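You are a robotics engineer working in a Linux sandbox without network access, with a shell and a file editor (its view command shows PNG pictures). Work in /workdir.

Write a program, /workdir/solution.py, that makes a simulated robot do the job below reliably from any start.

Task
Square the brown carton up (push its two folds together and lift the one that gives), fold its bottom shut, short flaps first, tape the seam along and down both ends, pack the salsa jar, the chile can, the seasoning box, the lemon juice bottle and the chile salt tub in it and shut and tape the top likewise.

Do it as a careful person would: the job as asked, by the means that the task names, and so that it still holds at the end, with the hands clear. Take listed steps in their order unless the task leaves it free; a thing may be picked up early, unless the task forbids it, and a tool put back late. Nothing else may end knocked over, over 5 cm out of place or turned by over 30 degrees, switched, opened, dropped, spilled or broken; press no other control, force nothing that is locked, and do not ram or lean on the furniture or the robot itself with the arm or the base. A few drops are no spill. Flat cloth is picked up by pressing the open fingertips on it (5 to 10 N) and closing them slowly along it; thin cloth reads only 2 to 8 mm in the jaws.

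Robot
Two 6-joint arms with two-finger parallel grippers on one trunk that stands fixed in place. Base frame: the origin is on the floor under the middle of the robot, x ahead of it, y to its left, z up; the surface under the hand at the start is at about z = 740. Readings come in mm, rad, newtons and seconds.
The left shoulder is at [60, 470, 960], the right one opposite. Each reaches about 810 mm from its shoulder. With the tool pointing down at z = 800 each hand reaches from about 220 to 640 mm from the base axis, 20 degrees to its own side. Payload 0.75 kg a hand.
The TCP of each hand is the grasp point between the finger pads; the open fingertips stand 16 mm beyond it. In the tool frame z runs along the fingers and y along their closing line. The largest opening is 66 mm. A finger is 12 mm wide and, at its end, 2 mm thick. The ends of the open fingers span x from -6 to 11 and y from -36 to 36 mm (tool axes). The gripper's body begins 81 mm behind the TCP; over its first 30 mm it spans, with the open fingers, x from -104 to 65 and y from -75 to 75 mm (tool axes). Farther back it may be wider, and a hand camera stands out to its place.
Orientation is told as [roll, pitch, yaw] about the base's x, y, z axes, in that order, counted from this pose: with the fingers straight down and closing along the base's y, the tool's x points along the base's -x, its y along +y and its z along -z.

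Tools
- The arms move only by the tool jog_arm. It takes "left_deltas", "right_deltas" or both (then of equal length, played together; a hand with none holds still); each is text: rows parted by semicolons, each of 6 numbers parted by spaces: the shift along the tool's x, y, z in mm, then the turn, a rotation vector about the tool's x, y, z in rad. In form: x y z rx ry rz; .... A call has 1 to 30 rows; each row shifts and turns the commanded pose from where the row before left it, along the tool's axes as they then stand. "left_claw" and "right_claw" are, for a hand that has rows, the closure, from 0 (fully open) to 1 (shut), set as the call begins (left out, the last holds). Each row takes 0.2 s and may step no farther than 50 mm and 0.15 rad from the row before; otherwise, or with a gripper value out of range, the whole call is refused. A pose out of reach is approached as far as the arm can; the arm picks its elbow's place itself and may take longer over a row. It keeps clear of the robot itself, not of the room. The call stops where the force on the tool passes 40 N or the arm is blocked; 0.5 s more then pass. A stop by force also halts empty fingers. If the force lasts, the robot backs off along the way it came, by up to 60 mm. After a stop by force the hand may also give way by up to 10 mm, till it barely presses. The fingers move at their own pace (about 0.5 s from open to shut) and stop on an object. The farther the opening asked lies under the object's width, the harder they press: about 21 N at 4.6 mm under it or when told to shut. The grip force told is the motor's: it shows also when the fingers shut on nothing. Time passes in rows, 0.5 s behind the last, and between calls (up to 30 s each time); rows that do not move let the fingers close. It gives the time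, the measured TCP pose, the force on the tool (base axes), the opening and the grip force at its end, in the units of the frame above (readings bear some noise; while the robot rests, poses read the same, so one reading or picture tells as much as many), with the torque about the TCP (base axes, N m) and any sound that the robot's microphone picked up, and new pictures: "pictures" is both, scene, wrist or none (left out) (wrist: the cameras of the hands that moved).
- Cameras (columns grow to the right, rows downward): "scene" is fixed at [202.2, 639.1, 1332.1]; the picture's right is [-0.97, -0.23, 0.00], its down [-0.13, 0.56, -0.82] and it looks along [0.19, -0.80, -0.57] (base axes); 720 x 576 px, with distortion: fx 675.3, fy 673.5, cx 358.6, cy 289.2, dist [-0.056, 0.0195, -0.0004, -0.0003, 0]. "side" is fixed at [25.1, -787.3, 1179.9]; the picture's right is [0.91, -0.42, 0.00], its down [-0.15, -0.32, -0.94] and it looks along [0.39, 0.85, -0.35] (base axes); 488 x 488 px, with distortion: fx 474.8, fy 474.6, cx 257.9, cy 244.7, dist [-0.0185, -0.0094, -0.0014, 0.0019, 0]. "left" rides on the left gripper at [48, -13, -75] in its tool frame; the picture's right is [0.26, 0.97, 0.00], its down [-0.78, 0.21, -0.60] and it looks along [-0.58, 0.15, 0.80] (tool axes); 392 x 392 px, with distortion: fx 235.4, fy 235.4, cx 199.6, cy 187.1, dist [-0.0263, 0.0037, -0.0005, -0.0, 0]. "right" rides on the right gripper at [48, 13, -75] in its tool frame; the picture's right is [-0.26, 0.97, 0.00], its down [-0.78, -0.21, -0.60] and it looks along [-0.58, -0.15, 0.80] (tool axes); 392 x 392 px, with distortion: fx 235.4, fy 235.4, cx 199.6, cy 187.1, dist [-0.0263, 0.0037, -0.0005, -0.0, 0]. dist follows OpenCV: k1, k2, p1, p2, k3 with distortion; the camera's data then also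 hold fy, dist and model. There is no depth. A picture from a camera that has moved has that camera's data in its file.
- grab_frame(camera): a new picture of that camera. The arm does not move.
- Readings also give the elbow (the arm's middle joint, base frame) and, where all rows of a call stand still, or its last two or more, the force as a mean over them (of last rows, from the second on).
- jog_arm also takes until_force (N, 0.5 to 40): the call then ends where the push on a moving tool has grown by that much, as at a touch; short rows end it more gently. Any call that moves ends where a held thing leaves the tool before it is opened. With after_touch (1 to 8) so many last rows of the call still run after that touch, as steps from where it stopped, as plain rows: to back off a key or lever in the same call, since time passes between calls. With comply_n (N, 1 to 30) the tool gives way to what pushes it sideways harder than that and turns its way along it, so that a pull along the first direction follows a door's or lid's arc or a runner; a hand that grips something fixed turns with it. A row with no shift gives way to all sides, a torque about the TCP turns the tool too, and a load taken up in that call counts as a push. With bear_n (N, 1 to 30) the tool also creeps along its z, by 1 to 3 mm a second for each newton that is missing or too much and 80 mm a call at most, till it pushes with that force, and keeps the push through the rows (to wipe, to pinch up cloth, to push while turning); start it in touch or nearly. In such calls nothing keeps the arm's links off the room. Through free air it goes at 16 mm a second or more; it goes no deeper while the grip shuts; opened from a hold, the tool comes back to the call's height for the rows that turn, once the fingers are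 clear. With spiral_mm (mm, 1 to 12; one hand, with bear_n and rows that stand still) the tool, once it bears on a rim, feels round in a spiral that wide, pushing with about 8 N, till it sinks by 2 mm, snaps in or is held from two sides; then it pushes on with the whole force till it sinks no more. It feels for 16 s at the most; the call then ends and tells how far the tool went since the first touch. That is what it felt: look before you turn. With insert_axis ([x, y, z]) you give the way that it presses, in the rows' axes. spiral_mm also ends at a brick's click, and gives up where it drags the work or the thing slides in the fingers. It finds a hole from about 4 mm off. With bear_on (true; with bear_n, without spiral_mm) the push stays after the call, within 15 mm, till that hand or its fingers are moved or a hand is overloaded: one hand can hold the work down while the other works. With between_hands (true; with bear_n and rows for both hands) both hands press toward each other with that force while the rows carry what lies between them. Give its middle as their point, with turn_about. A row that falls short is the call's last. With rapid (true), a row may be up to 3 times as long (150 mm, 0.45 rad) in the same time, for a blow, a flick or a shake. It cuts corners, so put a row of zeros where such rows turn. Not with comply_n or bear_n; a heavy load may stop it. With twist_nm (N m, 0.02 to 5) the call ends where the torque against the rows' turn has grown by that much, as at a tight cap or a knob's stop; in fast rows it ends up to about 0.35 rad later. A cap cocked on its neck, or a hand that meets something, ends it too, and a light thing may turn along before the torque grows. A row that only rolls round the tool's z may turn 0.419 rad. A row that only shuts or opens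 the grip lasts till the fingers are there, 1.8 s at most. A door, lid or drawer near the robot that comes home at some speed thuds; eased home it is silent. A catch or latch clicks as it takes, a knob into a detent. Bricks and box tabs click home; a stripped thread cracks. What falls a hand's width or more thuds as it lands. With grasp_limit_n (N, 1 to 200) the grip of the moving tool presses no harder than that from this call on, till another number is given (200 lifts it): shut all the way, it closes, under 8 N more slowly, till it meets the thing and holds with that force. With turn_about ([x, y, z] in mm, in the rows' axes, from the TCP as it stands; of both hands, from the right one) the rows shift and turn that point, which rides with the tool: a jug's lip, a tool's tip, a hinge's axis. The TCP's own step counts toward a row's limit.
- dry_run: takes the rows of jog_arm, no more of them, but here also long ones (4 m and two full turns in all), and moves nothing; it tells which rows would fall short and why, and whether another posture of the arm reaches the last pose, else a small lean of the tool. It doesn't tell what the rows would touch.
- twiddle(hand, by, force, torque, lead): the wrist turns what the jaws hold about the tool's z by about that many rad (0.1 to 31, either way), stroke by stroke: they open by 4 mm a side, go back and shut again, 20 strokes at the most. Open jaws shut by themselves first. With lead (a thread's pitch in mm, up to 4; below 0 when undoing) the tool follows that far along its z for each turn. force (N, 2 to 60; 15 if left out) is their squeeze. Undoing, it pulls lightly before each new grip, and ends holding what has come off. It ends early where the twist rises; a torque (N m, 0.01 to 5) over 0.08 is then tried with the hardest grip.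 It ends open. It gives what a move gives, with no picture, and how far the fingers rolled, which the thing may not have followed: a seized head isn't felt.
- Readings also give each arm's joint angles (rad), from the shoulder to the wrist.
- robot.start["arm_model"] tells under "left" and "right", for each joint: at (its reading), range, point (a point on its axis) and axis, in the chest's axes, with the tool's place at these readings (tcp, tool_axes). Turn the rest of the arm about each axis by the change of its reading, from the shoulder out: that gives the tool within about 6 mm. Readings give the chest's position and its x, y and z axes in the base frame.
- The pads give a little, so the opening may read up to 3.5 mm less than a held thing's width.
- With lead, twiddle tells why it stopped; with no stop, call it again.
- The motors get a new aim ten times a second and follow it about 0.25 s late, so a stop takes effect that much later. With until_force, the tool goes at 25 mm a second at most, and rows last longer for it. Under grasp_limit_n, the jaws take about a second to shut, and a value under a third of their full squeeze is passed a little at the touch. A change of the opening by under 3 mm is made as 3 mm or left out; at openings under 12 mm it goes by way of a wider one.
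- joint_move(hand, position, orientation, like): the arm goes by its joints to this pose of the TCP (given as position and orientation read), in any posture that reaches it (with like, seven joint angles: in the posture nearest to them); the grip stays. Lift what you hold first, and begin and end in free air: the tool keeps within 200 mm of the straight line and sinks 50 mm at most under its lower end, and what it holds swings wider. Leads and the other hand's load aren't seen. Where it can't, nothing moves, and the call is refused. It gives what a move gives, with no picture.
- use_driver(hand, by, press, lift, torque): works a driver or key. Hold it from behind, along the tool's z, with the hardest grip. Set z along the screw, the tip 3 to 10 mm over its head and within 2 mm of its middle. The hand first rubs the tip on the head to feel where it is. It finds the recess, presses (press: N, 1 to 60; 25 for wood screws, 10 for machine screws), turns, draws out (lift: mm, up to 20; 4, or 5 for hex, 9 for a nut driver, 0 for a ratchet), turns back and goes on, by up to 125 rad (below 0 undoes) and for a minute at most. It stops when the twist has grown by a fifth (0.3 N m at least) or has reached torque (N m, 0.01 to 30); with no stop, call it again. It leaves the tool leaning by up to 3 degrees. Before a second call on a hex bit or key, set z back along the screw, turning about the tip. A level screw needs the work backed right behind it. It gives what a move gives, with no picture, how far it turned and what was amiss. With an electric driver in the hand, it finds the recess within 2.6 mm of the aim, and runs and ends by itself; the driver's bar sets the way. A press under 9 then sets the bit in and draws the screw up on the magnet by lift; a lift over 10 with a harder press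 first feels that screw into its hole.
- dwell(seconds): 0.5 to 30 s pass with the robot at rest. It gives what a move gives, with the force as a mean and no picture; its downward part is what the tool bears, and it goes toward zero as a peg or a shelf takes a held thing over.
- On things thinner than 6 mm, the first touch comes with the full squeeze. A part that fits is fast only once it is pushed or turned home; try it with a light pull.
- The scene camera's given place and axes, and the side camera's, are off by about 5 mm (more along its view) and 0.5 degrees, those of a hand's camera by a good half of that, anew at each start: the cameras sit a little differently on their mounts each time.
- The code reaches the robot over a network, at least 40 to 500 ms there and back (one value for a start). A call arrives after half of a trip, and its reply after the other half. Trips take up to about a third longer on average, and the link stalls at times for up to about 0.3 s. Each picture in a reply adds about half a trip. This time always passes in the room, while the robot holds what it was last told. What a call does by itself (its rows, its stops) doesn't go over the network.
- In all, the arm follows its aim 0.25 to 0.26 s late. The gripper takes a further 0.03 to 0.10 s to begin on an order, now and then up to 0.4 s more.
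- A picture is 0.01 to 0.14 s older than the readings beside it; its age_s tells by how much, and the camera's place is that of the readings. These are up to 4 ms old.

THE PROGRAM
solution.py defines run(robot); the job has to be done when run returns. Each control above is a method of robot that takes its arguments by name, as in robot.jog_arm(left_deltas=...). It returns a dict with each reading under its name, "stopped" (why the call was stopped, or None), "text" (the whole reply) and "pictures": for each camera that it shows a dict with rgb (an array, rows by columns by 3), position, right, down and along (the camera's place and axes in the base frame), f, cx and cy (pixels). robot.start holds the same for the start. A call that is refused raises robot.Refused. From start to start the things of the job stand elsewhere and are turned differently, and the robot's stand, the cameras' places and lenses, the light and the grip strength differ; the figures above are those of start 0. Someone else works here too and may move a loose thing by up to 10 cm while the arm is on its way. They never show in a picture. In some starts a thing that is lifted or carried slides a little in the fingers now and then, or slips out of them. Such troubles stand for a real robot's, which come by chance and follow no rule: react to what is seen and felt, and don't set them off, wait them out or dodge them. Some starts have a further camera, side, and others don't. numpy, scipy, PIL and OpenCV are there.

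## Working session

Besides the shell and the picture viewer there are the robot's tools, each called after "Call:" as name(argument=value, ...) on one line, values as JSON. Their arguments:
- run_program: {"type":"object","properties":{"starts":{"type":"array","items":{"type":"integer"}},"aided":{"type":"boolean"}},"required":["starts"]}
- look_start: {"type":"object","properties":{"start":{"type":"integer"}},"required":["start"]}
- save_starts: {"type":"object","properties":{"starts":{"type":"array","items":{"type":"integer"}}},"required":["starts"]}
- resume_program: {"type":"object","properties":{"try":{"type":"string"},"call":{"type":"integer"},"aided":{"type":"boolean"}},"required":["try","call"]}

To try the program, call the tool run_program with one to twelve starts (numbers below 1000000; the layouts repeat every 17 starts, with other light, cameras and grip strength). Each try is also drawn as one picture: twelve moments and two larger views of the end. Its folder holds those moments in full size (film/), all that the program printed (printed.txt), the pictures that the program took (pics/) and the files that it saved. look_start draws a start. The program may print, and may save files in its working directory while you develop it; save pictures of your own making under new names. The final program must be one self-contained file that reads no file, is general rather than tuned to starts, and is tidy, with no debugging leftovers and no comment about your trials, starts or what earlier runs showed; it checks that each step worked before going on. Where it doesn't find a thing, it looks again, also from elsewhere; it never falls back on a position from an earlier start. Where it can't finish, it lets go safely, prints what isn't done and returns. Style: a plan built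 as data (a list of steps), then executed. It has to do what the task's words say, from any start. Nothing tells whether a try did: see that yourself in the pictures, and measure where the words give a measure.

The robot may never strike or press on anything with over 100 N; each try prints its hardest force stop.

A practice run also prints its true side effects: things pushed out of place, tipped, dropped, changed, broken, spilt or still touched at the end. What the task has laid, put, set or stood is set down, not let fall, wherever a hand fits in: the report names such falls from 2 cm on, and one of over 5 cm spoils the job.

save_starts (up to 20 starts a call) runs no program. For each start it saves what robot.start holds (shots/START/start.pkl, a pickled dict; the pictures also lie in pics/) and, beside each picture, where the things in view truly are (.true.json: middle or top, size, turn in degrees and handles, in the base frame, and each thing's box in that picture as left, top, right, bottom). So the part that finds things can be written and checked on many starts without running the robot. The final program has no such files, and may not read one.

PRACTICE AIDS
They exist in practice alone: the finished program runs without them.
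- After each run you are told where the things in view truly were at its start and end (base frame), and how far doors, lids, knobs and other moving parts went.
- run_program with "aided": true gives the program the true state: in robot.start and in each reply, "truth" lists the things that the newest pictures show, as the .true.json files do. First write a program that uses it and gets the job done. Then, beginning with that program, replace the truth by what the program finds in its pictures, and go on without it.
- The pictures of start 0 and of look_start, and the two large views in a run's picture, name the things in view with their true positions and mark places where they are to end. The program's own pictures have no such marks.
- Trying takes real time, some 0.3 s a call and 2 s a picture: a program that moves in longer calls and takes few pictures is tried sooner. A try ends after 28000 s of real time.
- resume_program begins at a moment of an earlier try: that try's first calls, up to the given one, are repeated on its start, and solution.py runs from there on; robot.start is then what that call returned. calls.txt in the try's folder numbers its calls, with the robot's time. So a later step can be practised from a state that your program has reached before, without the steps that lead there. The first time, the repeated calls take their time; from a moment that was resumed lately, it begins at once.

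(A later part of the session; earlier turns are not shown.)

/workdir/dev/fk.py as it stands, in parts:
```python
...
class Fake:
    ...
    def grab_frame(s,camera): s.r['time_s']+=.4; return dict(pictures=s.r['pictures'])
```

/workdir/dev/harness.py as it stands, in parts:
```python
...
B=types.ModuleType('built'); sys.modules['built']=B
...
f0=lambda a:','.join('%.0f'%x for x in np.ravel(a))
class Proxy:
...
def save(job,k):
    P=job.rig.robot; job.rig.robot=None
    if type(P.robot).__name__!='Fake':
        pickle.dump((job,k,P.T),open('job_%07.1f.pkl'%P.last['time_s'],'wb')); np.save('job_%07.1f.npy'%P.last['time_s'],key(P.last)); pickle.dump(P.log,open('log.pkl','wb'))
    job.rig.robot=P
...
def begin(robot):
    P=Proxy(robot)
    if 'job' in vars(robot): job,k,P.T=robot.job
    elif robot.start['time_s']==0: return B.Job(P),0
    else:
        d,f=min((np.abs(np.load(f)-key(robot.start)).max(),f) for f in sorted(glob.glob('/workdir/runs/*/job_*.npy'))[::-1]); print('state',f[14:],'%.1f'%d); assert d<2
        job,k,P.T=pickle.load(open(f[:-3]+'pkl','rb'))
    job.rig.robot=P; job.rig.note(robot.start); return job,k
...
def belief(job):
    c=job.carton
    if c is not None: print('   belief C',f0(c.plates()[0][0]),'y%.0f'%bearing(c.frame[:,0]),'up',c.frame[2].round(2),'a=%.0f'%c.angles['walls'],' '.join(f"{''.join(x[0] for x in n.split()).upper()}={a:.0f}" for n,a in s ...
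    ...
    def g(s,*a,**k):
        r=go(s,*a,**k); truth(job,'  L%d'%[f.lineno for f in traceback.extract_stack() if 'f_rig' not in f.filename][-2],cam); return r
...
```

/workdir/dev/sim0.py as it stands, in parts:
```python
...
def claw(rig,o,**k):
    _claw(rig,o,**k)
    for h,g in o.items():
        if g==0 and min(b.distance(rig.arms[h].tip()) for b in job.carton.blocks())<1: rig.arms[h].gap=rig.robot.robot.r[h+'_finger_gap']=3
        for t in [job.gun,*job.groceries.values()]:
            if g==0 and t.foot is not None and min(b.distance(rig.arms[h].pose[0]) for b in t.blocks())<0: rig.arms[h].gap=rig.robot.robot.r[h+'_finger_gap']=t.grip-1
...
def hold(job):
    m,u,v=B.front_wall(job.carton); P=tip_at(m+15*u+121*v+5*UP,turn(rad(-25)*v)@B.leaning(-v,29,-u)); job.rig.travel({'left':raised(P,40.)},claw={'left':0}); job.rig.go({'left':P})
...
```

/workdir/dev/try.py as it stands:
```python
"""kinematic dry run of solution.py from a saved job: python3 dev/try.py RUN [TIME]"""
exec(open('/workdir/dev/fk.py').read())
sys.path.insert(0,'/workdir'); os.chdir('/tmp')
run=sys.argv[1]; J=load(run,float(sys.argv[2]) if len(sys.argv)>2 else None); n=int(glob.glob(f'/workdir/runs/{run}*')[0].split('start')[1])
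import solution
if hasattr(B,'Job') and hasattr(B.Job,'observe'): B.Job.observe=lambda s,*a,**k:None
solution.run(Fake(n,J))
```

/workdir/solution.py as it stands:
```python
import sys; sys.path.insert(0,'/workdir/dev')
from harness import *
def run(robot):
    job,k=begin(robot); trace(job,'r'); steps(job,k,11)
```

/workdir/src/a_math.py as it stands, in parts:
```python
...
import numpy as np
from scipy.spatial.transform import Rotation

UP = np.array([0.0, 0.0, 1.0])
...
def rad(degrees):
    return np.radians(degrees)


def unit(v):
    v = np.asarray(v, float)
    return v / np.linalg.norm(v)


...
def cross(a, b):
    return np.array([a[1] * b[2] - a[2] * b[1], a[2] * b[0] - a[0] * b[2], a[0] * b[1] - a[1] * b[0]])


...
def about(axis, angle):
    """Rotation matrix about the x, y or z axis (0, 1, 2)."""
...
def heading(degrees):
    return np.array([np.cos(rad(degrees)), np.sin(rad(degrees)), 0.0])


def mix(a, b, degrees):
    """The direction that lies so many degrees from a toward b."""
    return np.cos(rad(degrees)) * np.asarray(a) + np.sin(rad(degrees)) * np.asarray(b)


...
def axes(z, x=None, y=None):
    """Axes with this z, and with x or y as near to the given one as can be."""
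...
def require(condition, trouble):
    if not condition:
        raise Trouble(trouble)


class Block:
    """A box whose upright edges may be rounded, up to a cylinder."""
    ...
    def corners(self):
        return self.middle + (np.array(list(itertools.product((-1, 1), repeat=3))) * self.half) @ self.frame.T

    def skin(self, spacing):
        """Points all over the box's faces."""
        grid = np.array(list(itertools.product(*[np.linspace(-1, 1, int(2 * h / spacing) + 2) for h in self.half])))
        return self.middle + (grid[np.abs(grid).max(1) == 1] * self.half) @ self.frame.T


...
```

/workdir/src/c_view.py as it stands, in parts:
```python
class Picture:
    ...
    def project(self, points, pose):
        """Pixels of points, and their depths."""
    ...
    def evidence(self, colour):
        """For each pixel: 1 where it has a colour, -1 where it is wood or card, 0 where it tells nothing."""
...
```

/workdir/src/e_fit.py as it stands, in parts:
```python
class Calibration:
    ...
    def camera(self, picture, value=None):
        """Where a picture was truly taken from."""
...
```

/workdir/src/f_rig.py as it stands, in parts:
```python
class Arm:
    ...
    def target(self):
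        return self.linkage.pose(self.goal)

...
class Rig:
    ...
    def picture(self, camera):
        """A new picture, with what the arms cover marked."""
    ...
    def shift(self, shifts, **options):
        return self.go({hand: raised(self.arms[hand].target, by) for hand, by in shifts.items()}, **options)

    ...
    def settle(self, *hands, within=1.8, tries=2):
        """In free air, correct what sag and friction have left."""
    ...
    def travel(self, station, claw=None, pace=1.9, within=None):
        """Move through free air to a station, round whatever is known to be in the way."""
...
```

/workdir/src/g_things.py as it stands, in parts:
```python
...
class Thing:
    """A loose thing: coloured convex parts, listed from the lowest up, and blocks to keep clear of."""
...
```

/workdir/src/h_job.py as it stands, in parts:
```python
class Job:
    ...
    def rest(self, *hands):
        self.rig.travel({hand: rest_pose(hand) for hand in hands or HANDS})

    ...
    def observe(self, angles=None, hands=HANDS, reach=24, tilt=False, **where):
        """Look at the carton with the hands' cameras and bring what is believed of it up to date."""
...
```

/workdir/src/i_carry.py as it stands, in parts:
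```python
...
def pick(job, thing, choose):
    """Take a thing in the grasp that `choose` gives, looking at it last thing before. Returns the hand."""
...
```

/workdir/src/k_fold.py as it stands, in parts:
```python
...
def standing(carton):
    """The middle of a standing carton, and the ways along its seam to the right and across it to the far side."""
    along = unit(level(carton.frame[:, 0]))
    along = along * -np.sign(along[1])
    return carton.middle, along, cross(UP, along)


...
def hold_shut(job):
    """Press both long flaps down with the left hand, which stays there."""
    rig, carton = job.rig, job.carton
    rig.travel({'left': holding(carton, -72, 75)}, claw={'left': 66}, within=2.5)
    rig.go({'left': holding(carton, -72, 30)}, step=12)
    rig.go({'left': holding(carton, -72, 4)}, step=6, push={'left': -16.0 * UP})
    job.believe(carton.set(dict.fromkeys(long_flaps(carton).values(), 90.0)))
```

Call:
resume_program(try="080_start7", call=180, aided=true)

```text
start 7: the program ran to its end; ended at 368 s after 40 calls; force stops 0; side effects: kit carton back bottom is still touched; kit carton front bottom is still touched; kit salsa is still touched; kit chiles is still touched; kit mix is still touched; kit juice is still touched; picture: runs/081_start7/film.png
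truly, at the start (base frame, mm): brown carton middle [315.0, 75.0, 742.0], turned -90.0 degrees; salsa jar middle [417.0, 287.0, 778.0], turned 28.0 degrees; brown carton inside top [268.0, 75.0, 813.0], turned -90.0 degrees; chile can middle [499.0, 32.0, 770.0], turned 83.0 degrees; seasoning box middle [526.0, 219.0, 779.0], turned 67.0 degrees; lemon juice bottle middle [474.0, -83.0, 782.0], turned -48.0 degrees; chile salt tub middle [490.0, -160.0, 781.0], turned -90.0 degrees; brown carton back wall middle [315.0, -65.0, 751.0], turned to 178.0 degrees (shut 90.0, open 0.0); brown carton back top flap middle [404.0, -65.0, 751.0], turned to 0.0 degrees (shut 90.0, open 0.0); brown carton back bottom flap middle [226.0, -65.0, 751.0], turned to 0.0 degrees (shut 90.0, open 0.0); red tape gun middle [356.0, -283.0, 769.0], turned 5.0 degrees; brown carton front top flap middle [404.0, 75.0, 742.0], turned to 0.0 degrees (shut 90.0, open 0.0); brown carton left wall middle [315.0, 110.0, 748.0], turned to 2.0 degrees (shut 90.0, open 0.0); brown carton left top flap middle [400.0, 110.0, 748.0], turned to 0.0 degrees (shut 90.0, open 0.0); brown carton front bottom flap middle [226.0, 75.0, 742.0], turned to 0.0 degrees (shut 90.0, open 0.0); brown carton left bottom flap middle [230.0, 110.0, 748.0], turned to 0.0 degrees (shut 90.0, open 0.0)
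truly, at the end (base frame, mm): brown carton middle [237.0, -39.0, 864.0], turned -91.0 degrees; salsa jar middle [110.0, 298.0, 871.0], turned -92.0 degrees; brown carton inside top [308.0, -40.0, 911.0], turned -91.0 degrees; chile can middle [26.0, -190.0, 863.0], turned 22.0 degrees; seasoning box middle [111.0, 191.0, 872.0], turned 97.0 degrees; lemon juice bottle middle [114.0, -189.0, 875.0], turned 102.0 degrees; chile salt tub middle [490.0, -160.0, 781.0], turned -90.0 degrees; brown carton left bottom flap middle [308.0, 28.0, 911.0], turned to 92.8 degrees (shut 90.0, open 0.0); brown carton left wall middle [311.0, 64.0, 864.0], turned to 87.4 degrees (shut 90.0, open 0.0); brown carton front bottom flap middle [272.0, -39.0, 917.0], turned to 89.8 degrees (shut 90.0, open 0.0); brown carton back bottom flap middle [344.0, -47.0, 917.0], turned to 90.4 degrees (shut 90.0, open 0.0); brown carton back wall middle [380.0, -48.0, 864.0], turned to 92.6 degrees (shut 90.0, open 0.0); brown carton right bottom flap middle [308.0, -115.0, 911.0], turned to 92.9 degrees (shut 90.0, open 0.0); brown carton left top flap middle [311.0, 63.0, 779.0], turned to 0.4 degrees (shut 90.0, open 0.0); brown carton front top flap middle [236.0, -39.0, 775.0], turned to -0.1 degrees (shut 90.0, open 0.0); brown carton back top flap middle [379.0, -48.0, 775.0], turned to 1.5 degrees (shut 90.0, open 0.0)
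truly, parts that move: brown carton back wall turns from 90 (shut) to 0 (open) degrees: 178 at the start, 45 to 178 on the way, 92.6 at the end; brown carton back top flap turns from 90 (shut) to 0 (open) degrees: 0 at the start, 0 to 2.3 on the way, 1.5 at the end; brown carton back bottom flap turns from 90 (shut) to 0 (open) degrees: 0 at the start, -14.4 to 90.4 on the way, 90.4 at the end; brown carton front top flap turns from 90 (shut) to 0 (open) degrees: 0 at the start, -0.5 to 1.8 on the way, -0.1 at the end; brown carton left wall turns from 90 (shut) to 0 (open) degrees: 2 at the start, 2 to 135 on the way, 87.4 at the end; brown carton left top flap turns from 90 (shut) to 0 (open) degrees: 0 at the start, 0 to 0.4 on the way, 0.4 at the end; brown carton front bottom flap turns from 90 (shut) to 0 (open) degrees: 0 at the start, -1.5 to 90.4 on the way, 89.8 at the end; brown carton left bottom flap turns from 90 (shut) to 0 (open) degrees: 0 at the start, 0 to 161.1 on the way, 92.8 at the end
state 080_start7/job_00309.5.npy 0.0
  L113 t=315 C 241,-43,864 y-89 t90 a=88 LB=93 RB=93 |r tip 372,-122,974 d1,1,-4 F-8,-5,-0 g50
  L115 t=323 C 238,-42,864 y-90 t90 a=89 BB=29 FB=30 LB=93 RB=93 |r tip 345,-121,968 d2,0,-5 F-7,-4,-1 g2
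  L117 t=326 C 238,-42,864 y-90 t90 a=89 BB=23 FB=22 LB=93 RB=93 |r tip 330,-180,1002 d2,1,-1 F8,6,-2 g30
== 9 start the long bottom flaps (21s, cpu 1) t=330.2 t=330 C 238,-42,864 y-90 t90 a=89 BB=23 FB=22 LB=93 RB=93 |r tip 218,-185,1093 d3,5,-3 F1,1,-5 g66
   belief C 230,-44,864 y-91 up [ 0. -1.  0.] a=89 BB=22 FB=22 LB=91 RB=92
  L139 t=340 C 236,-42,864 y-92 t90 a=88 BB=24 FB=24 LB=93 RB=93 |r tip 361,-57,962 d-2,2,8 F11,9,0 g0
  L141 t=342 C 235,-42,864 y-92 t90 a=88 BB=51 FB=47 LB=93 RB=93 |r tip 338,-56,952 d4,0,10 F11,6,3 g0
  L141 t=344 C 235,-42,864 y-92 t90 a=88 BB=70 FB=65 LB=93 RB=93 |r tip 326,-57,938 d3,1,12 F11,8,3 g0
  L141 t=347 C 234,-42,864 y-92 t90 a=87 BB=83 FB=83 LB=93 RB=93 |r tip 322,-57,925 d-0,2,12 F4,0,8 g0
  L141 t=349 C 237,-42,864 y-92 t90 a=87 BB=90 FB=90 LB=93 RB=93 |r tip 323,-57,917 d-4,2,6 F4,-2,16 g0
  L143 t=351 C 236,-39,864 y-91 t90 a=87 BB=48 FB=48 LB=93 RB=93 |r tip 350,-52,987 d3,-4,10 F0,3,-7 g0
== 10 fold the long bottom flaps (24s, cpu 1) t=354.0 t=354 C 236,-39,864 y-91 t90 a=87 BB=48 FB=48 LB=93 RB=93 |r tip 241,-132,1113 d6,-3,4 F1,0,-6 g66
   belief C 226,-43,864 y-92 up [ 0. -1.  0.] a=89 BB=48 FB=47 LB=91 RB=92
  L161 t=364 C 236,-39,864 y-91 t90 a=87 BB=50 FB=50 LB=93 RB=93 |r tip 240,-132,1116 d7,-3,2 F2,2,-2 g66
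  L162 t=366 C 237,-39,864 y-91 t90 a=87 BB=90 FB=90 LB=93 RB=93 |r tip 240,-132,1116 d7,-3,1 F2,1,-2 g66
== 11 hold the bottom shut (12s, cpu 0) t=366.4 t=366 C 237,-39,864 y-91 t90 a=87 BB=90 FB=90 LB=93 RB=93 |r tip 240,-132,1116 d7,-3,1 F2,1,-2 g66
   belief C 226,-43,864 y-92 up [ 0. -1.  0.] a=89 BB=90 FB=90 LB=91 RB=92
```

```bash
cd /workdir; grep -n " 354.0 \| 366.4 " runs/081_start7/calls.txt; ls runs/062_start7 runs/069_start7 | tr '\n' ' '; cut -c1-200 runs/062_start7/printed.txt; python3 -c "
from PIL import Image
M=Image.new('RGB',(1200,600))
M.paste(Image.open('runs/062_start7/hand.png').resize((600,600),Image.LANCZOS),(0,0))
M.paste(Image.open('runs/062_start7/t.png').crop((150,0,550,400)).resize((600,600),Image.LANCZOS),(600,0)); M.save('/tmp/m.png')"
```

```text
209:209 354.0 s jog_arm
218:218 366.4 s jog_arm
runs/062_start7: a60.pkl a60.png a75.pkl a75.png calls.txt film film.png grip.pkl grip.png hand.pkl hand.png hist.pkl l14.pkl l14.png l9.pkl l9.png pics printed.txt replies.pkl side.pkl side.png solution.py t.pkl t.png up.pkl up.png  runs/069_start7: a.pkl a.png calls.txt down.pkl down.png film film.png free.pkl free.png hist.pkl later.pkl later.png later_s.pkl later_s.png n-24.pkl n-24.png n-32.pkl n-32.png n-40.pkl n-40.png o140.pkl o140.png o175.pkl o175.png o205.pkl o205.png pics printed.txt replies.pkl solution.py u100.pkl u100.png u118.pkl u118.png u128.pkl u128.png u60.pkl u60.png z868.pkl z868.png z885.pkl z885.png z900.pkl z900.png z908.pkl z908.png   hop right [ 0.67 -0.31  2.03  0.    1.42  0.58] [0.46]
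grip [356.0, -285.0, 769.0] tilt 0 roller in tool [-239.  -33.   -1.] gun x in tool [-1.    0.04  0.01] y [0.04 1.   0.  ] [ 262. -305.  767.] [ 1.  -0.1  2. ] 21.8 32.6
a15 [353.0, -295.0, 800.0] tilt 15 roller in tool [-235.  -42.   54.] gun x in tool [-0.97  0.    0.23] y [-0.    1.   -0.02] [ 257. -312.  822.] [  0.2   0.5 -11.9] 21.8 31.9
a30 [365.0, -298.0, 832.0] tilt 30 roller in tool [-218.  -50.  108.] gun x in tool [-0.88 -0.03  0.47] y [0.01 1.   0.07] [ 274. -310.  880.] [  0.    1.8 -10.3] 21.8 31.6
a45 [384.0, -298.0, 859.0] tilt 45 roller in tool [-185.  -56.  159.] gun x in tool [-0.73 -0.05  0.68] y [0.03 0.99 0.11] [ 307. -306.  930.] [ 0.7  0.7 -9.2] 21.8 32.0
a60 [405.0, -295.0, 879.0] tilt 63 roller in tool [-119.  -60.  216.] gun x in tool [-0.46 -0.07  0.88] y [0.01 1.   0.08] [ 354. -300.  974.] [-7.4 -2.7 -2.2] 21.8 32.1
a75 [451.0, -290.0, 899.0] tilt 66 roller in tool [-113.  -59.  219.] gun x in tool [-0.43 -0.07  0.9 ] y [0.08 0.99 0.12] [ 406. -295.  998.] [-9.4 -4.  -7.3] 21.7 31.4
up [414.0, -294.0, 959.0] tilt 68 roller in tool [-101.  -62.  224.] gun x in tool [-0.41 -0.08  0.91] y [-0.1   0.99  0.04] [ 370. -296. 1058.] [ 2.9  1.7 -9.6] 21.7 32.1
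l14 [370.0, -297.0, 948.0] tilt 94 roller in tool [ 11. -60. 249.] gun x in tool [ 0.05 -0.07  1.  ] y [-0.17  0.98  0.08] [ 369. -295. 1060.] [ 5.3  2.7 -6.7] 21.8 13.1
l9 [370.0, -297.0, 949.0] tilt 94 roller in tool [  4. -61. 249.] gun x in tool [ 0.04 -0.07  1.  ] y [-0.04  1.    0.08] [ 369. -295. 1061.] [ 5.6  2.4 -6.6] 21.8 10.2
t [370.0, -296.0, 950.0] tilt 94 roller in tool [ 10. -59. 249.] gun x in tool [ 0.05 -0.06  1.  ] y [-0.15  0.99  0.07] [ 369. -295. 1062.] [ 5.2  2.9 -5.3] 21.7 31.5
```

View /tmp/m.png

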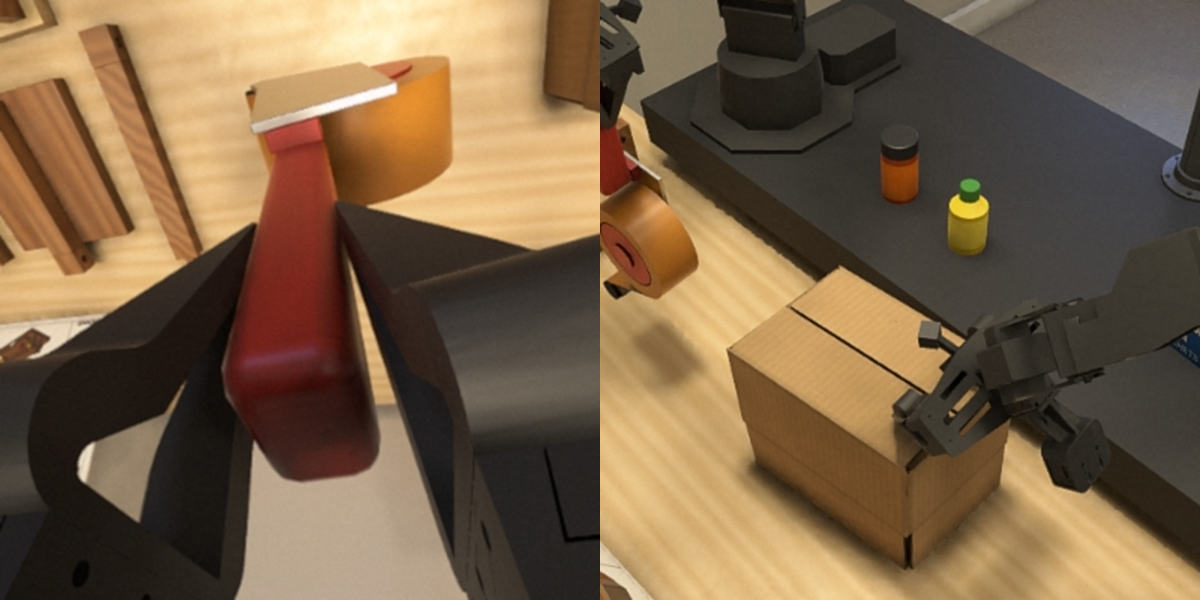

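```bash
cd /workdir; cat src/c_view.py | sed -n 1,78p; cut -c1-170 runs/069_start7/printed.txt; tail -12 runs/069_start7/solution.py | cut -c1-200
```

```text
class Picture:
    """One picture with its camera's lens and its place as told."""

    def __init__(self, camera, data, joints, cast):
        self.camera, self.joints, self.cast = camera, joints, cast
        self.rgb = np.ascontiguousarray(data['rgb'])
        u, _, vt = np.linalg.svd(np.column_stack([data['right'], data['down'], data['along']]))
        self.told = (np.array(data['position'], float), u @ vt)
        self.focal = np.array([data['f'], data.get('fy', data['f'])], float)
        self.middle = np.array([data['cx'], data['cy']], float)
        self.lens = np.array(data.get('dist', np.zeros(5)), float)
        self.size = np.array(self.rgb.shape[1::-1])
        logs = np.log(cv2.GaussianBlur(self.rgb.astype(np.float32), (0, 0), 0.8) + 10)
        r, g, b = logs[..., 0], logs[..., 1], logs[..., 2]
        self.tones = np.dstack([(r + g + b) / 3, r - g, g - b])
        self.blind = np.zeros(self.rgb.shape[:2], np.uint8)

    def project(self, points, pose):
        """Pixels of points, and their depths."""
        local = (points - pose[0]) @ pose[1]
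        depth = local[..., 2]
        x, y = local[..., 0] / np.maximum(depth, 1), local[..., 1] / np.maximum(depth, 1)
        k1, k2, p1, p2, k3 = self.lens
        rr = np.minimum(x * x + y * y, 2.5)
        gain = 1 + rr * (k1 + rr * (k2 + rr * k3))
        bent = np.stack([x * gain + 2 * p1 * x * y + p2 * (rr + 2 * x * x),
                         y * gain + p1 * (rr + 2 * y * y) + 2 * p2 * x * y], -1)
        return bent * self.focal + self.middle, depth

    def rays(self, pixels, pose):
        matrix = np.array([[self.focal[0], 0, self.middle[0]], [0, self.focal[1], self.middle[1]], [0, 0, 1]])
        flat = cv2.undistortPoints(np.asarray(pixels, float).reshape(-1, 1, 2), matrix, self.lens).reshape(-1, 2)
        rays = np.c_[flat, np.ones(len(flat))] @ pose[1].T
        return rays / np.linalg.norm(rays, axis=1, keepdims=True)

    def sample(self, image, pixels):
        """Values of an image at pixels (rows by columns by 2)."""
        pixels = np.clip(pixels, -5, 2000).astype(np.float32)
        return cv2.remap(image, pixels[..., 0], pixels[..., 1], cv2.INTER_LINEAR, borderMode=cv2.BORDER_REPLICATE)

    def shows(self, pixels, depth, border=3):
        """Which pixels lie in the picture and not behind the fingers."""
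        inside = (depth > 60) & ((pixels >= border) & (pixels < self.size - border)).all(-1)
        at = np.clip(pixels, 0, self.size - 1).astype(int)
        return inside & (self.blind[at[..., 1], at[..., 0]] == 0)

    def hide(self, points, pose, margin):
        """Mark what a convex body with these corners covers."""
        pixels, depth = self.project(points, pose)
        pixels = pixels[depth > 8]
        if len(pixels) > 2:
            hull = cv2.convexHull(np.clip(pixels, -3000, 3000).astype(np.int32))
            cv2.fillConvexPoly(self.blind, hull, 1)
            cv2.polylines(self.blind, [hull], True, 1, 2 * margin)

    def edge_maps(self, reach):
        """For eight directions, how much an edge runs that way near each pixel."""
        across, down = (cv2.Sobel(self.tones, -1, *order) * np.float32([0.25, 0.6, 0.25]) for order in ((1, 0), (0, 1)))
        maps = []
        for angle in np.arange(8) * np.pi / 8:
            strength = ((down * np.cos(angle) - across * np.sin(angle)) ** 2).sum(-1).astype(np.float32)
            maps.append(strength / (strength + 0.1 ** 2))
        disc = cv2.getStructuringElement(cv2.MORPH_ELLIPSE, (2 * reach + 1,) * 2)
        maps = [cv2.blur(cv2.dilate(np.maximum(maps[k] - maps[k - 4], 0), disc), (reach + 1,) * 2) for k in range(8)]
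        return np.array(maps)

    def evidence(self, colour):
        """For each pixel: 1 where it has a colour, -1 where it is wood or card, 0 where it tells nothing."""
        red, yellow = self.tones[..., 1] - self.cast[0], self.tones[..., 2] - self.cast[1]
        shares = {'red': lambda: ramp(red - yellow, 0.1, 0.4) * ramp(red, 0.35, 0.6),
                  'orange': lambda: ramp(red, 0.32, 0.45) * ramp(yellow, 0.48, 0.72),
                  'yellow': lambda: ramp(yellow - red, 0.28, 0.52) * ramp(red, -0.15, 0.0),
                  'green': lambda: ramp(red, 0.05, -0.2) * ramp(yellow, 0.15, 0.35),
                  'blue': lambda: ramp(red + yellow, 0.1, -0.25),
                  'black': lambda: ramp(np.abs(red - 0.06) + np.abs(yellow - 0.1), 0.4, 0.22) * ramp(self.tones[..., 0], 4.9, 4.6),
                  'grey': lambda: 0.8 * ramp(np.abs(red - 0.05) + np.abs(yellow - 0.11), 0.27, 0.15)}
        brown = ramp(red + yellow, 0.31, 0.43) * ramp(red + yellow, 1.15, 0.85) * ramp(np.abs(yellow - red - 0.14), 0.38, 0.18)
        return ((shares[colour]() - brown) * (self.blind == 0)).astype(np.float32)
no saved state
(array([-16.67, -66.4 , 250.5 ]), array([[-0.03, -0.01, -1.  ],
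       [-0.09,  1.  , -0.  ],
       [ 1.  ,  0.09, -0.03]]))
a roller 19,-4,943 n -50 M 308,-14 (-103.0, 90)  FB=90 BB=28 d 5,2,-3 F -3,-1,-2 g 21.7 [] 644.8
down roller 13,-5,931 n -51 M 308,-14 (-103.0, 90)  FB=90 BB=28 d 4,1,-9 F 1,1,4 g 21.7 [] 647.6
u60 roller 49,-4,930 n -51 M 308,-14 (-103.0, 90)  FB=90 BB=28 d 1,-2,-6 F 6,5,2 g 21.7 [] 651.1
u100 roller 89,-7,930 n -52 M 308,-14 (-103.0, 90)  FB=90 BB=28 d 1,0,-5 F 6,4,3 g 21.7 [] 654.4
u118 roller 110,-8,927 n -51 M 308,-14 (-103.0, 90)  FB=90 BB=28 d 1,1,-2 F 6,3,1 g 21.7 [] 656.9
u128 roller 123,-10,923 n -51 M 308,-14 (-103.0, 90)  FB=90 BB=28 d 0,2,-1 F 7,3,-1 g 21.7 [] 659.0
z908 roller 120,-8,910 n -50 M 308,-14 (-103.0, 90)  FB=90 BB=28 d 1,3,-2 F 4,-2,1 g 21.7 [] 661.4
z900 roller 120,-7,892 n -47 M 308,-14 (-103.0, 90)  FB=90 BB=28 d 1,4,-2 F -1,-3,0 g 22.4 [] 663.8
z885 roller 120,-9,873 n -45 M 308,-14 (-103.0, 90)  FB=90 BB=28 d 1,4,-3 F -1,-2,1 g 22.5 [] 666.4
z868 roller 121,-10,854 n -44 M 308,-14 (-103.0, 90)  FB=90 BB=28 d 0,3,-1 F -2,-6,2 g 22.7 [] 669.0
n-40 roller 129,-2,852 n -34 M 308,-14 (-103.0, 90)  FB=90 BB=28 d 3,4,0 F -6,-8,-7 g 22.8 [] 673.0
n-32 roller 139,6,855 n -25 M 310,-13 (-102.0, 90)  FB=90 BB=28 d 3,7,-1 F -8,-12,-4 g 22.8 [] 676.6
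n-24 roller 148,11,861 n -17 M 313,-12 (-102.0, 90)  FB=90 BB=28 d 3,8,-4 F -8,-13,-2 g 23.0 [] 680.4
o140 roller 167,1,863 n -23 M 313,-12 (-102.0, 90)  FB=90 BB=28 d 1,0,-2 F 6,8,1 g 22.7 [] 684.1
o175 roller 201,-4,877 n -23 M 313,-12 (-102.0, 90)  FB=90 BB=28 d 2,0,-1 F 5,6,2 g 22.7 [] 687.2
o205 roller 233,-11,894 n -23 M 313,-12 (-102.0, 90)  FB=90 BB=28 d 3,1,3 F 1,3,-10 g 22.7 [] 690.3
free roller 234,-5,895 n -23 M 310,-10 (-102.0, 90)  FB=53 BB=28 d 3,1,2 F 2,1,-8 g 22.7 [] 693.6
later roller 234,-5,898 n -23 M 310,-10 (-102.0, 90)  FB=53 BB=28 d 4,1,-2 F 2,2,-5 g 22.7 [] 715.4
from prep import *
def run(robot):
    b=Dev(robot); h='right'; b.mem['skip']=list(GROC)+['red tape gun']; b.mem['lax']=1; T=Taper(b); N=-50
    b.to(h,*T.at(110,975,-25),step=15,turn=0.06); b.to(h,*T.at(40,965,N),step=15,turn=0.06); b.pic('scene'); T.meas(); print(T.G)
    b.to(h,*T.at(20,950,N),step=10); T.fix(20,945,N); T.st('a')
    T.go(20,922,N,step=4); T.st('down')
    for u in(60,100,118,128): T.go(u,922,N,step=5); T.st(f'u{u}')
    for u,z in((124,908),(112,900),(108,885),(108,868)): T.go(u,z,N,step=4); T.st(f'z{z}')
    for n in(-40,-32,-24): T.go(108,868,n,step=4,turn=0.03); T.st(f'n{n}')
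    for u,z in((140,875),(175,890),(205,910)): T.go(u,z,-30,step=6); T.st(f'o{u}')
    b.by('left',(0,0,60),step=8); T.st('free')
    b.r=robot.dwell(seconds=20); T.st('later',side=True)
```

```bash
cd /workdir; cat > src/l_tape.py <<'E'
GUN_GRIP, GUN_ROLLER = np.array([-93.8, -16.9, 29.0]), np.array([141.5, -50.5, 29.0])
GUN_IN_LINE = np.array([[0.0, 0.0, -1.0], [0.0, 1.0, 0.0], [1.0, 0.0, 0.0]])


def gun_grasp(gun):
    frame = about(2, rad(gun.yaw))
    return gun.foot + frame @ GUN_GRIP - UP, axes(-UP, x=-frame[:, 0])


def gun_hold(pivot, rock, slip, rise):
    """The gun's origin and axes in the tool's, when it has swung, rocked and slid so far from lying along the fingers."""
    frame = about(1, rad(pivot)) @ about(0, rad(rock)) @ GUN_IN_LINE
    return np.array([0.0, 0.0, 8.0]) - frame @ (GUN_GRIP + [8 - slip, 0, rise]), frame


def carry_gun(job, hold):
    job.gun.hold = hold
    job.arms['right'].load = [hold[0] + solid.skin(14) @ hold[1].T for solid in job.gun.solids]


def measure_gun(job):
    """See from the outline of its red handle how the gun sits in the fingers. Tells whether it is there."""
    picture, (place, frame) = job.rig.picture('right'), job.arms['right'].pose
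    pose = job.rig.calibration.camera(picture)
    picture.blind[:] = 0
    red = cv2.resize(2 * np.maximum(picture.evidence('red'), 0) - 1, None, fx=2, fy=2)
    handle = np.vstack([Block((-89, -16.9, 29), half).corners() for half in ((64, 7, 12), (61, 10, 12), (61, 7, 15))])

    def misfit(values):
        origin, axes_in_tool = gun_hold(*values)
        pixels = picture.project(place + (origin + handle @ axes_in_tool.T) @ frame.T, pose)[0]
        mask = np.zeros(red.shape, np.uint8)
        cv2.fillConvexPoly(mask, cv2.convexHull(np.rint((np.clip(pixels, -400, 900) * 2 + 0.5) * 16).astype(np.int32)), 1, shift=4)
        return -float(red[mask > 0].sum())

    starts = sorted(itertools.product(range(-24, 25, 8), (6,), range(-8, 41, 8), (-6, 0, 6)), key=misfit)[:2]
    best = min((minimize(misfit, start, method='Nelder-Mead', options={
        'initial_simplex': np.array(start) + np.vstack([np.zeros(4), 3 * np.eye(4)]), 'xatol': 0.1, 'fatol': 20, 'maxfev': 200})
        for start in starts), key=lambda found: found.fun)
    if -best.fun < 12000 or job.arms['right'].gap < 12:
        return None
    carry_gun(job, gun_hold(*best.x))
    return best.x


def take_gun(job):
    """Take the lying gun by its handle, raise it about its nose, and let it swing down in line with the fingers."""
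    rig, gun = job.rig, job.gun
    pick(job, gun, lambda: ('right', gun_grasp(gun)))
    (place, frame), ahead = job.arms['right'].target, heading(gun.yaw)
    job.arms['right'].load = []
    rig.go(*[{'right': (place + 246 * (ahead + mix(-ahead, UP, angle)) - angle / 2 * ahead, frame)} for angle in (15, 30, 45, 62)], step=15)
    rig.shift({'right': 85 * UP - 10 * ahead}, step=15)
    rig.claw({'right': 0}, rows=6, grasp_limit_n=13)
    rig.claw({'right': 0}, rows=3, grasp_limit_n=200)
    require(measure_gun(job) is not None, 'the tape gun is not in the hand')


def rolling(job, at, height, pitch=50.0, across=0.0):
    """The tool's pose that has the gun's roller so far along the seam and so high over it, the handle leading."""
    middle, along, far = standing(job.carton)
    origin, axes_in_tool = job.gun.hold
    frame = axes(far, x=mix(-UP, -along, pitch)) @ axes_in_tool.T
    roller = middle + at * along + across * far + (55 + height) * UP
    return {'right': (roller - frame @ (origin + axes_in_tool @ GUN_ROLLER), frame)}
E
sed -i 's/^from scipy.spatial.transform import Rotation/from scipy.optimize import minimize\n&/' src/a_math.py
cat >> dev/harness.py <<'E'
def gun_truth(job):
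    P=job.rig.robot; g=P.fresh.get('red tape gun')
    if not g or not g.get('handles'): return None
    c=np.array(g['centre']); d=np.array(g['handles'][0])-c; p,R=job.arms['right'].pose
    z=-R[:,0]; e=unit(-d); z=unit(z-e*(z@e)); f=np.cross(z,e); a=np.arctan2(16.9,93.8)
    x=e*np.cos(a)-f*np.sin(a); Rg=np.column_stack([x,np.cross(z,x),z]); return c+Rg@[141.5,-50.5,0],Rg
def gun_st(job,tag,cam='scene'):
    P=job.rig.robot; r=P.grab_frame(camera=cam); G=gun_truth(job); a=job.arms['right']; p,R=a.pose; T=P.T
    from PIL import Image; Image.fromarray(r['pictures'][cam]['rgb']).save(tag+'.png')
    Mt=(np.array(T['brown carton']['centre'])+T['brown carton back wall']['centre'])/2; ut=heading(T['brown carton']['yaw']); ut*=-np.sign(ut[1])
    M,u,v=B.standing(job.carton); o,F=job.gun.hold; d=p+R@(o+F@B.GUN_ROLLER)-M
    s=f"{tag} t={P.last['time_s']:.0f} bel {f0([d@u,d@v,d[2]-55])}"
    if G: d=G[0]-Mt; s+=f" true {f0([d@ut,d@cross(UP,ut),d[2]-55])} n{np.degrees(np.arctan2(-G[1][2,1],-G[1][2,0])):.0f}"
    s+=f" M {f0(Mt)} y{T['brown carton']['yaw']:.0f} "+' '.join(f"{t['now']:.0f}" for n,t in sorted(T.items()) if 'flap' in n and abs(t['now'])>5 and ('front' in n or 'back' in n))
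    print(s,'d',f0(a.target[0]-p),'F',f0(a.force),'g%.1f'%a.gap,[(n,t.get('centre'),t.get('size')) for n,t in P.fresh.items() if 'tape' in n and 'gun' not in n] or '')
E
cat > solution.py <<'E'
import sys; sys.path.insert(0,'/workdir/dev')
from harness import *
def run(robot):
    job,k=begin(robot); rig=job.rig; fake=getattr(robot,'fake',0)
    if fake:
        B.Thing.find=lambda *a,**k:True; B.measure_gun=lambda j:(B.carry_gun(j,B.gun_hold(0,6,12,0)),1)[1]; globals()['gun_st']=lambda *a:0
        c=B.Rig.claw; B.Rig.claw=lambda s,o,**k:(c(s,o,**k),setattr(s.arms['right'],'gap',20))
    job.rest('left'); B.take_gun(job); gun_st(job,'up'); print(B.measure_gun(job))
    rig.travel(B.rolling(job,150,90),pace=0.8); print(B.measure_gun(job)); gun_st(job,'over')
    job.observe(hands=('left',)); B.hold_shut(job); belief(job)
    rig.go(B.rolling(job,10,45),step=20); rig.settle('right'); print(B.measure_gun(job)); gun_st(job,'a'); save(job,12)
    rig.go(B.rolling(job,10,14),step=10); rig.go(B.rolling(job,10,3),step=4); gun_st(job,'down')
    for u in (60,100,120): rig.go(B.rolling(job,u,3),step=6); gun_st(job,f'u{u}')
    for u,z in((122,-11),(113,-22),(111,-36),(111,-55)): rig.go(B.rolling(job,u,z),step=4); gun_st(job,f'z{-z}')
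    save(job,12)
    for n in(40,30,20): rig.go(B.rolling(job,111,-55,n),step=5,swing=0.04); gun_st(job,f'n{n}')
    for u,z in((140,-50),(175,-30),(215,0)): rig.go(B.rolling(job,u,z,30),step=7); gun_st(job,f'o{u}')
    rig.shift({'left':60.},step=10); gun_st(job,'free'); gun_st(job,'side','side'); save(job,12)
E
timeout 100 python3 dev/try.py 081 354 2>&1 | tail -8
```

```text
1
1
   belief C 226,-43,864 y-92 up [ 0. -1.  0.] a=89 BB=90 FB=90 LB=91 RB=92
1
```

Call:
resume_program(try="081_start7", call=209, aided=true)

```text
start 7: the program ran to its end; ended at 429 s after 38 calls; force stops 0; side effects: kit gun is still touched; kit salsa is still touched; kit chiles is still touched; kit mix is still touched; kit juice is still touched; picture: runs/082_start7/film.png
truly, at the start (base frame, mm): brown carton middle [315.0, 75.0, 742.0], turned -90.0 degrees; salsa jar middle [417.0, 287.0, 778.0], turned 28.0 degrees; brown carton inside top [268.0, 75.0, 813.0], turned -90.0 degrees; chile can middle [499.0, 32.0, 770.0], turned 83.0 degrees; seasoning box middle [526.0, 219.0, 779.0], turned 67.0 degrees; lemon juice bottle middle [474.0, -83.0, 782.0], turned -48.0 degrees; chile salt tub middle [490.0, -160.0, 781.0], turned -90.0 degrees; brown carton back wall middle [315.0, -65.0, 751.0], turned to 178.0 degrees (shut 90.0, open 0.0); brown carton back top flap middle [404.0, -65.0, 751.0], turned to 0.0 degrees (shut 90.0, open 0.0); brown carton back bottom flap middle [226.0, -65.0, 751.0], turned to 0.0 degrees (shut 90.0, open 0.0); red tape gun middle [356.0, -283.0, 769.0], turned 5.0 degrees; brown carton front top flap middle [404.0, 75.0, 742.0], turned to 0.0 degrees (shut 90.0, open 0.0); brown carton left wall middle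 [315.0, 110.0, 748.0], turned to 2.0 degrees (shut 90.0, open 0.0); brown carton left top flap middle [400.0, 110.0, 748.0], turned to 0.0 degrees (shut 90.0, open 0.0); brown carton front bottom flap middle [226.0, 75.0, 742.0], turned to 0.0 degrees (shut 90.0, open 0.0); brown carton left bottom flap middle [230.0, 110.0, 748.0], turned to 0.0 degrees (shut 90.0, open 0.0)
truly, at the end (base frame, mm): brown carton middle [239.0, -35.0, 864.0], turned -90.0 degrees; salsa jar middle [111.0, 298.0, 871.0], turned -92.0 degrees; brown carton inside top [311.0, -35.0, 911.0], turned -90.0 degrees; chile can middle [26.0, -190.0, 863.0], turned 22.0 degrees; seasoning box middle [111.0, 191.0, 872.0], turned 97.0 degrees; lemon juice bottle middle [114.0, -189.0, 875.0], turned 102.0 degrees; chile salt tub middle [490.0, -160.0, 781.0], turned -90.0 degrees; brown carton left bottom flap middle [309.0, 33.0, 911.0], turned to 92.8 degrees (shut 90.0, open 0.0); brown carton front bottom flap middle [267.0, -35.0, 939.0], turned to 53.2 degrees (shut 90.0, open 0.0); brown carton back bottom flap middle [354.0, -42.0, 938.0], turned to 53.3 degrees (shut 90.0, open 0.0); red tape gun middle [305.0, -292.0, 1090.0], turned 89.0 degrees; brown carton left wall middle [311.0, 68.0, 864.0], turned to 87.2 degrees (shut 90.0, open 0.0); brown carton right bottom flap middle [312.0, -110.0, 911.0], turned to 93.1 degrees (shut 90.0, open 0.0); brown carton back wall middle [382.0, -42.0, 864.0], turned to 92.8 degrees (shut 90.0, open 0.0); brown carton right wall middle [311.0, -145.0, 864.0], turned to 87.2 degrees (shut 90.0, open 0.0); brown carton left top flap middle [311.0, 68.0, 779.0], turned to 0.4 degrees (shut 90.0, open 0.0)
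truly, parts that move: brown carton back wall turns from 90 (shut) to 0 (open) degrees: 178 at the start, 91.2 to 178 on the way, 92.8 at the end; brown carton back top flap turns from 90 (shut) to 0 (open) degrees: 0 at the start, 0 to 2.3 on the way, 1.2 at the end; brown carton back bottom flap turns from 90 (shut) to 0 (open) degrees: 0 at the start, -2.3 to 90.5 on the way, 53.3 at the end; brown carton front top flap turns from 90 (shut) to 0 (open) degrees: 0 at the start, -7.5 to 1.8 on the way, -5.7 at the end; brown carton left wall turns from 90 (shut) to 0 (open) degrees: 2 at the start, 2 to 88.8 on the way, 87.2 at the end; brown carton left top flap turns from 90 (shut) to 0 (open) degrees: 0 at the start, 0 to 0.4 on the way, 0.4 at the end; brown carton front bottom flap turns from 90 (shut) to 0 (open) degrees: 0 at the start, -1.4 to 90.4 on the way, 53.2 at the end; brown carton left bottom flap turns from 90 (shut) to 0 (open) degrees: 0 at the start, 0 to 93 on the way, 92.8 at the end
state 081_start7/job_00354.0.npy 0.0
1
1
   belief C 227,-45,864 y-92 up [ 0. -1.  0.] a=89 BB=90 FB=90 LB=91 RB=92
1
   407.0 heard: rip
   415.9 heard: snap
   428.4 heard: rip
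```

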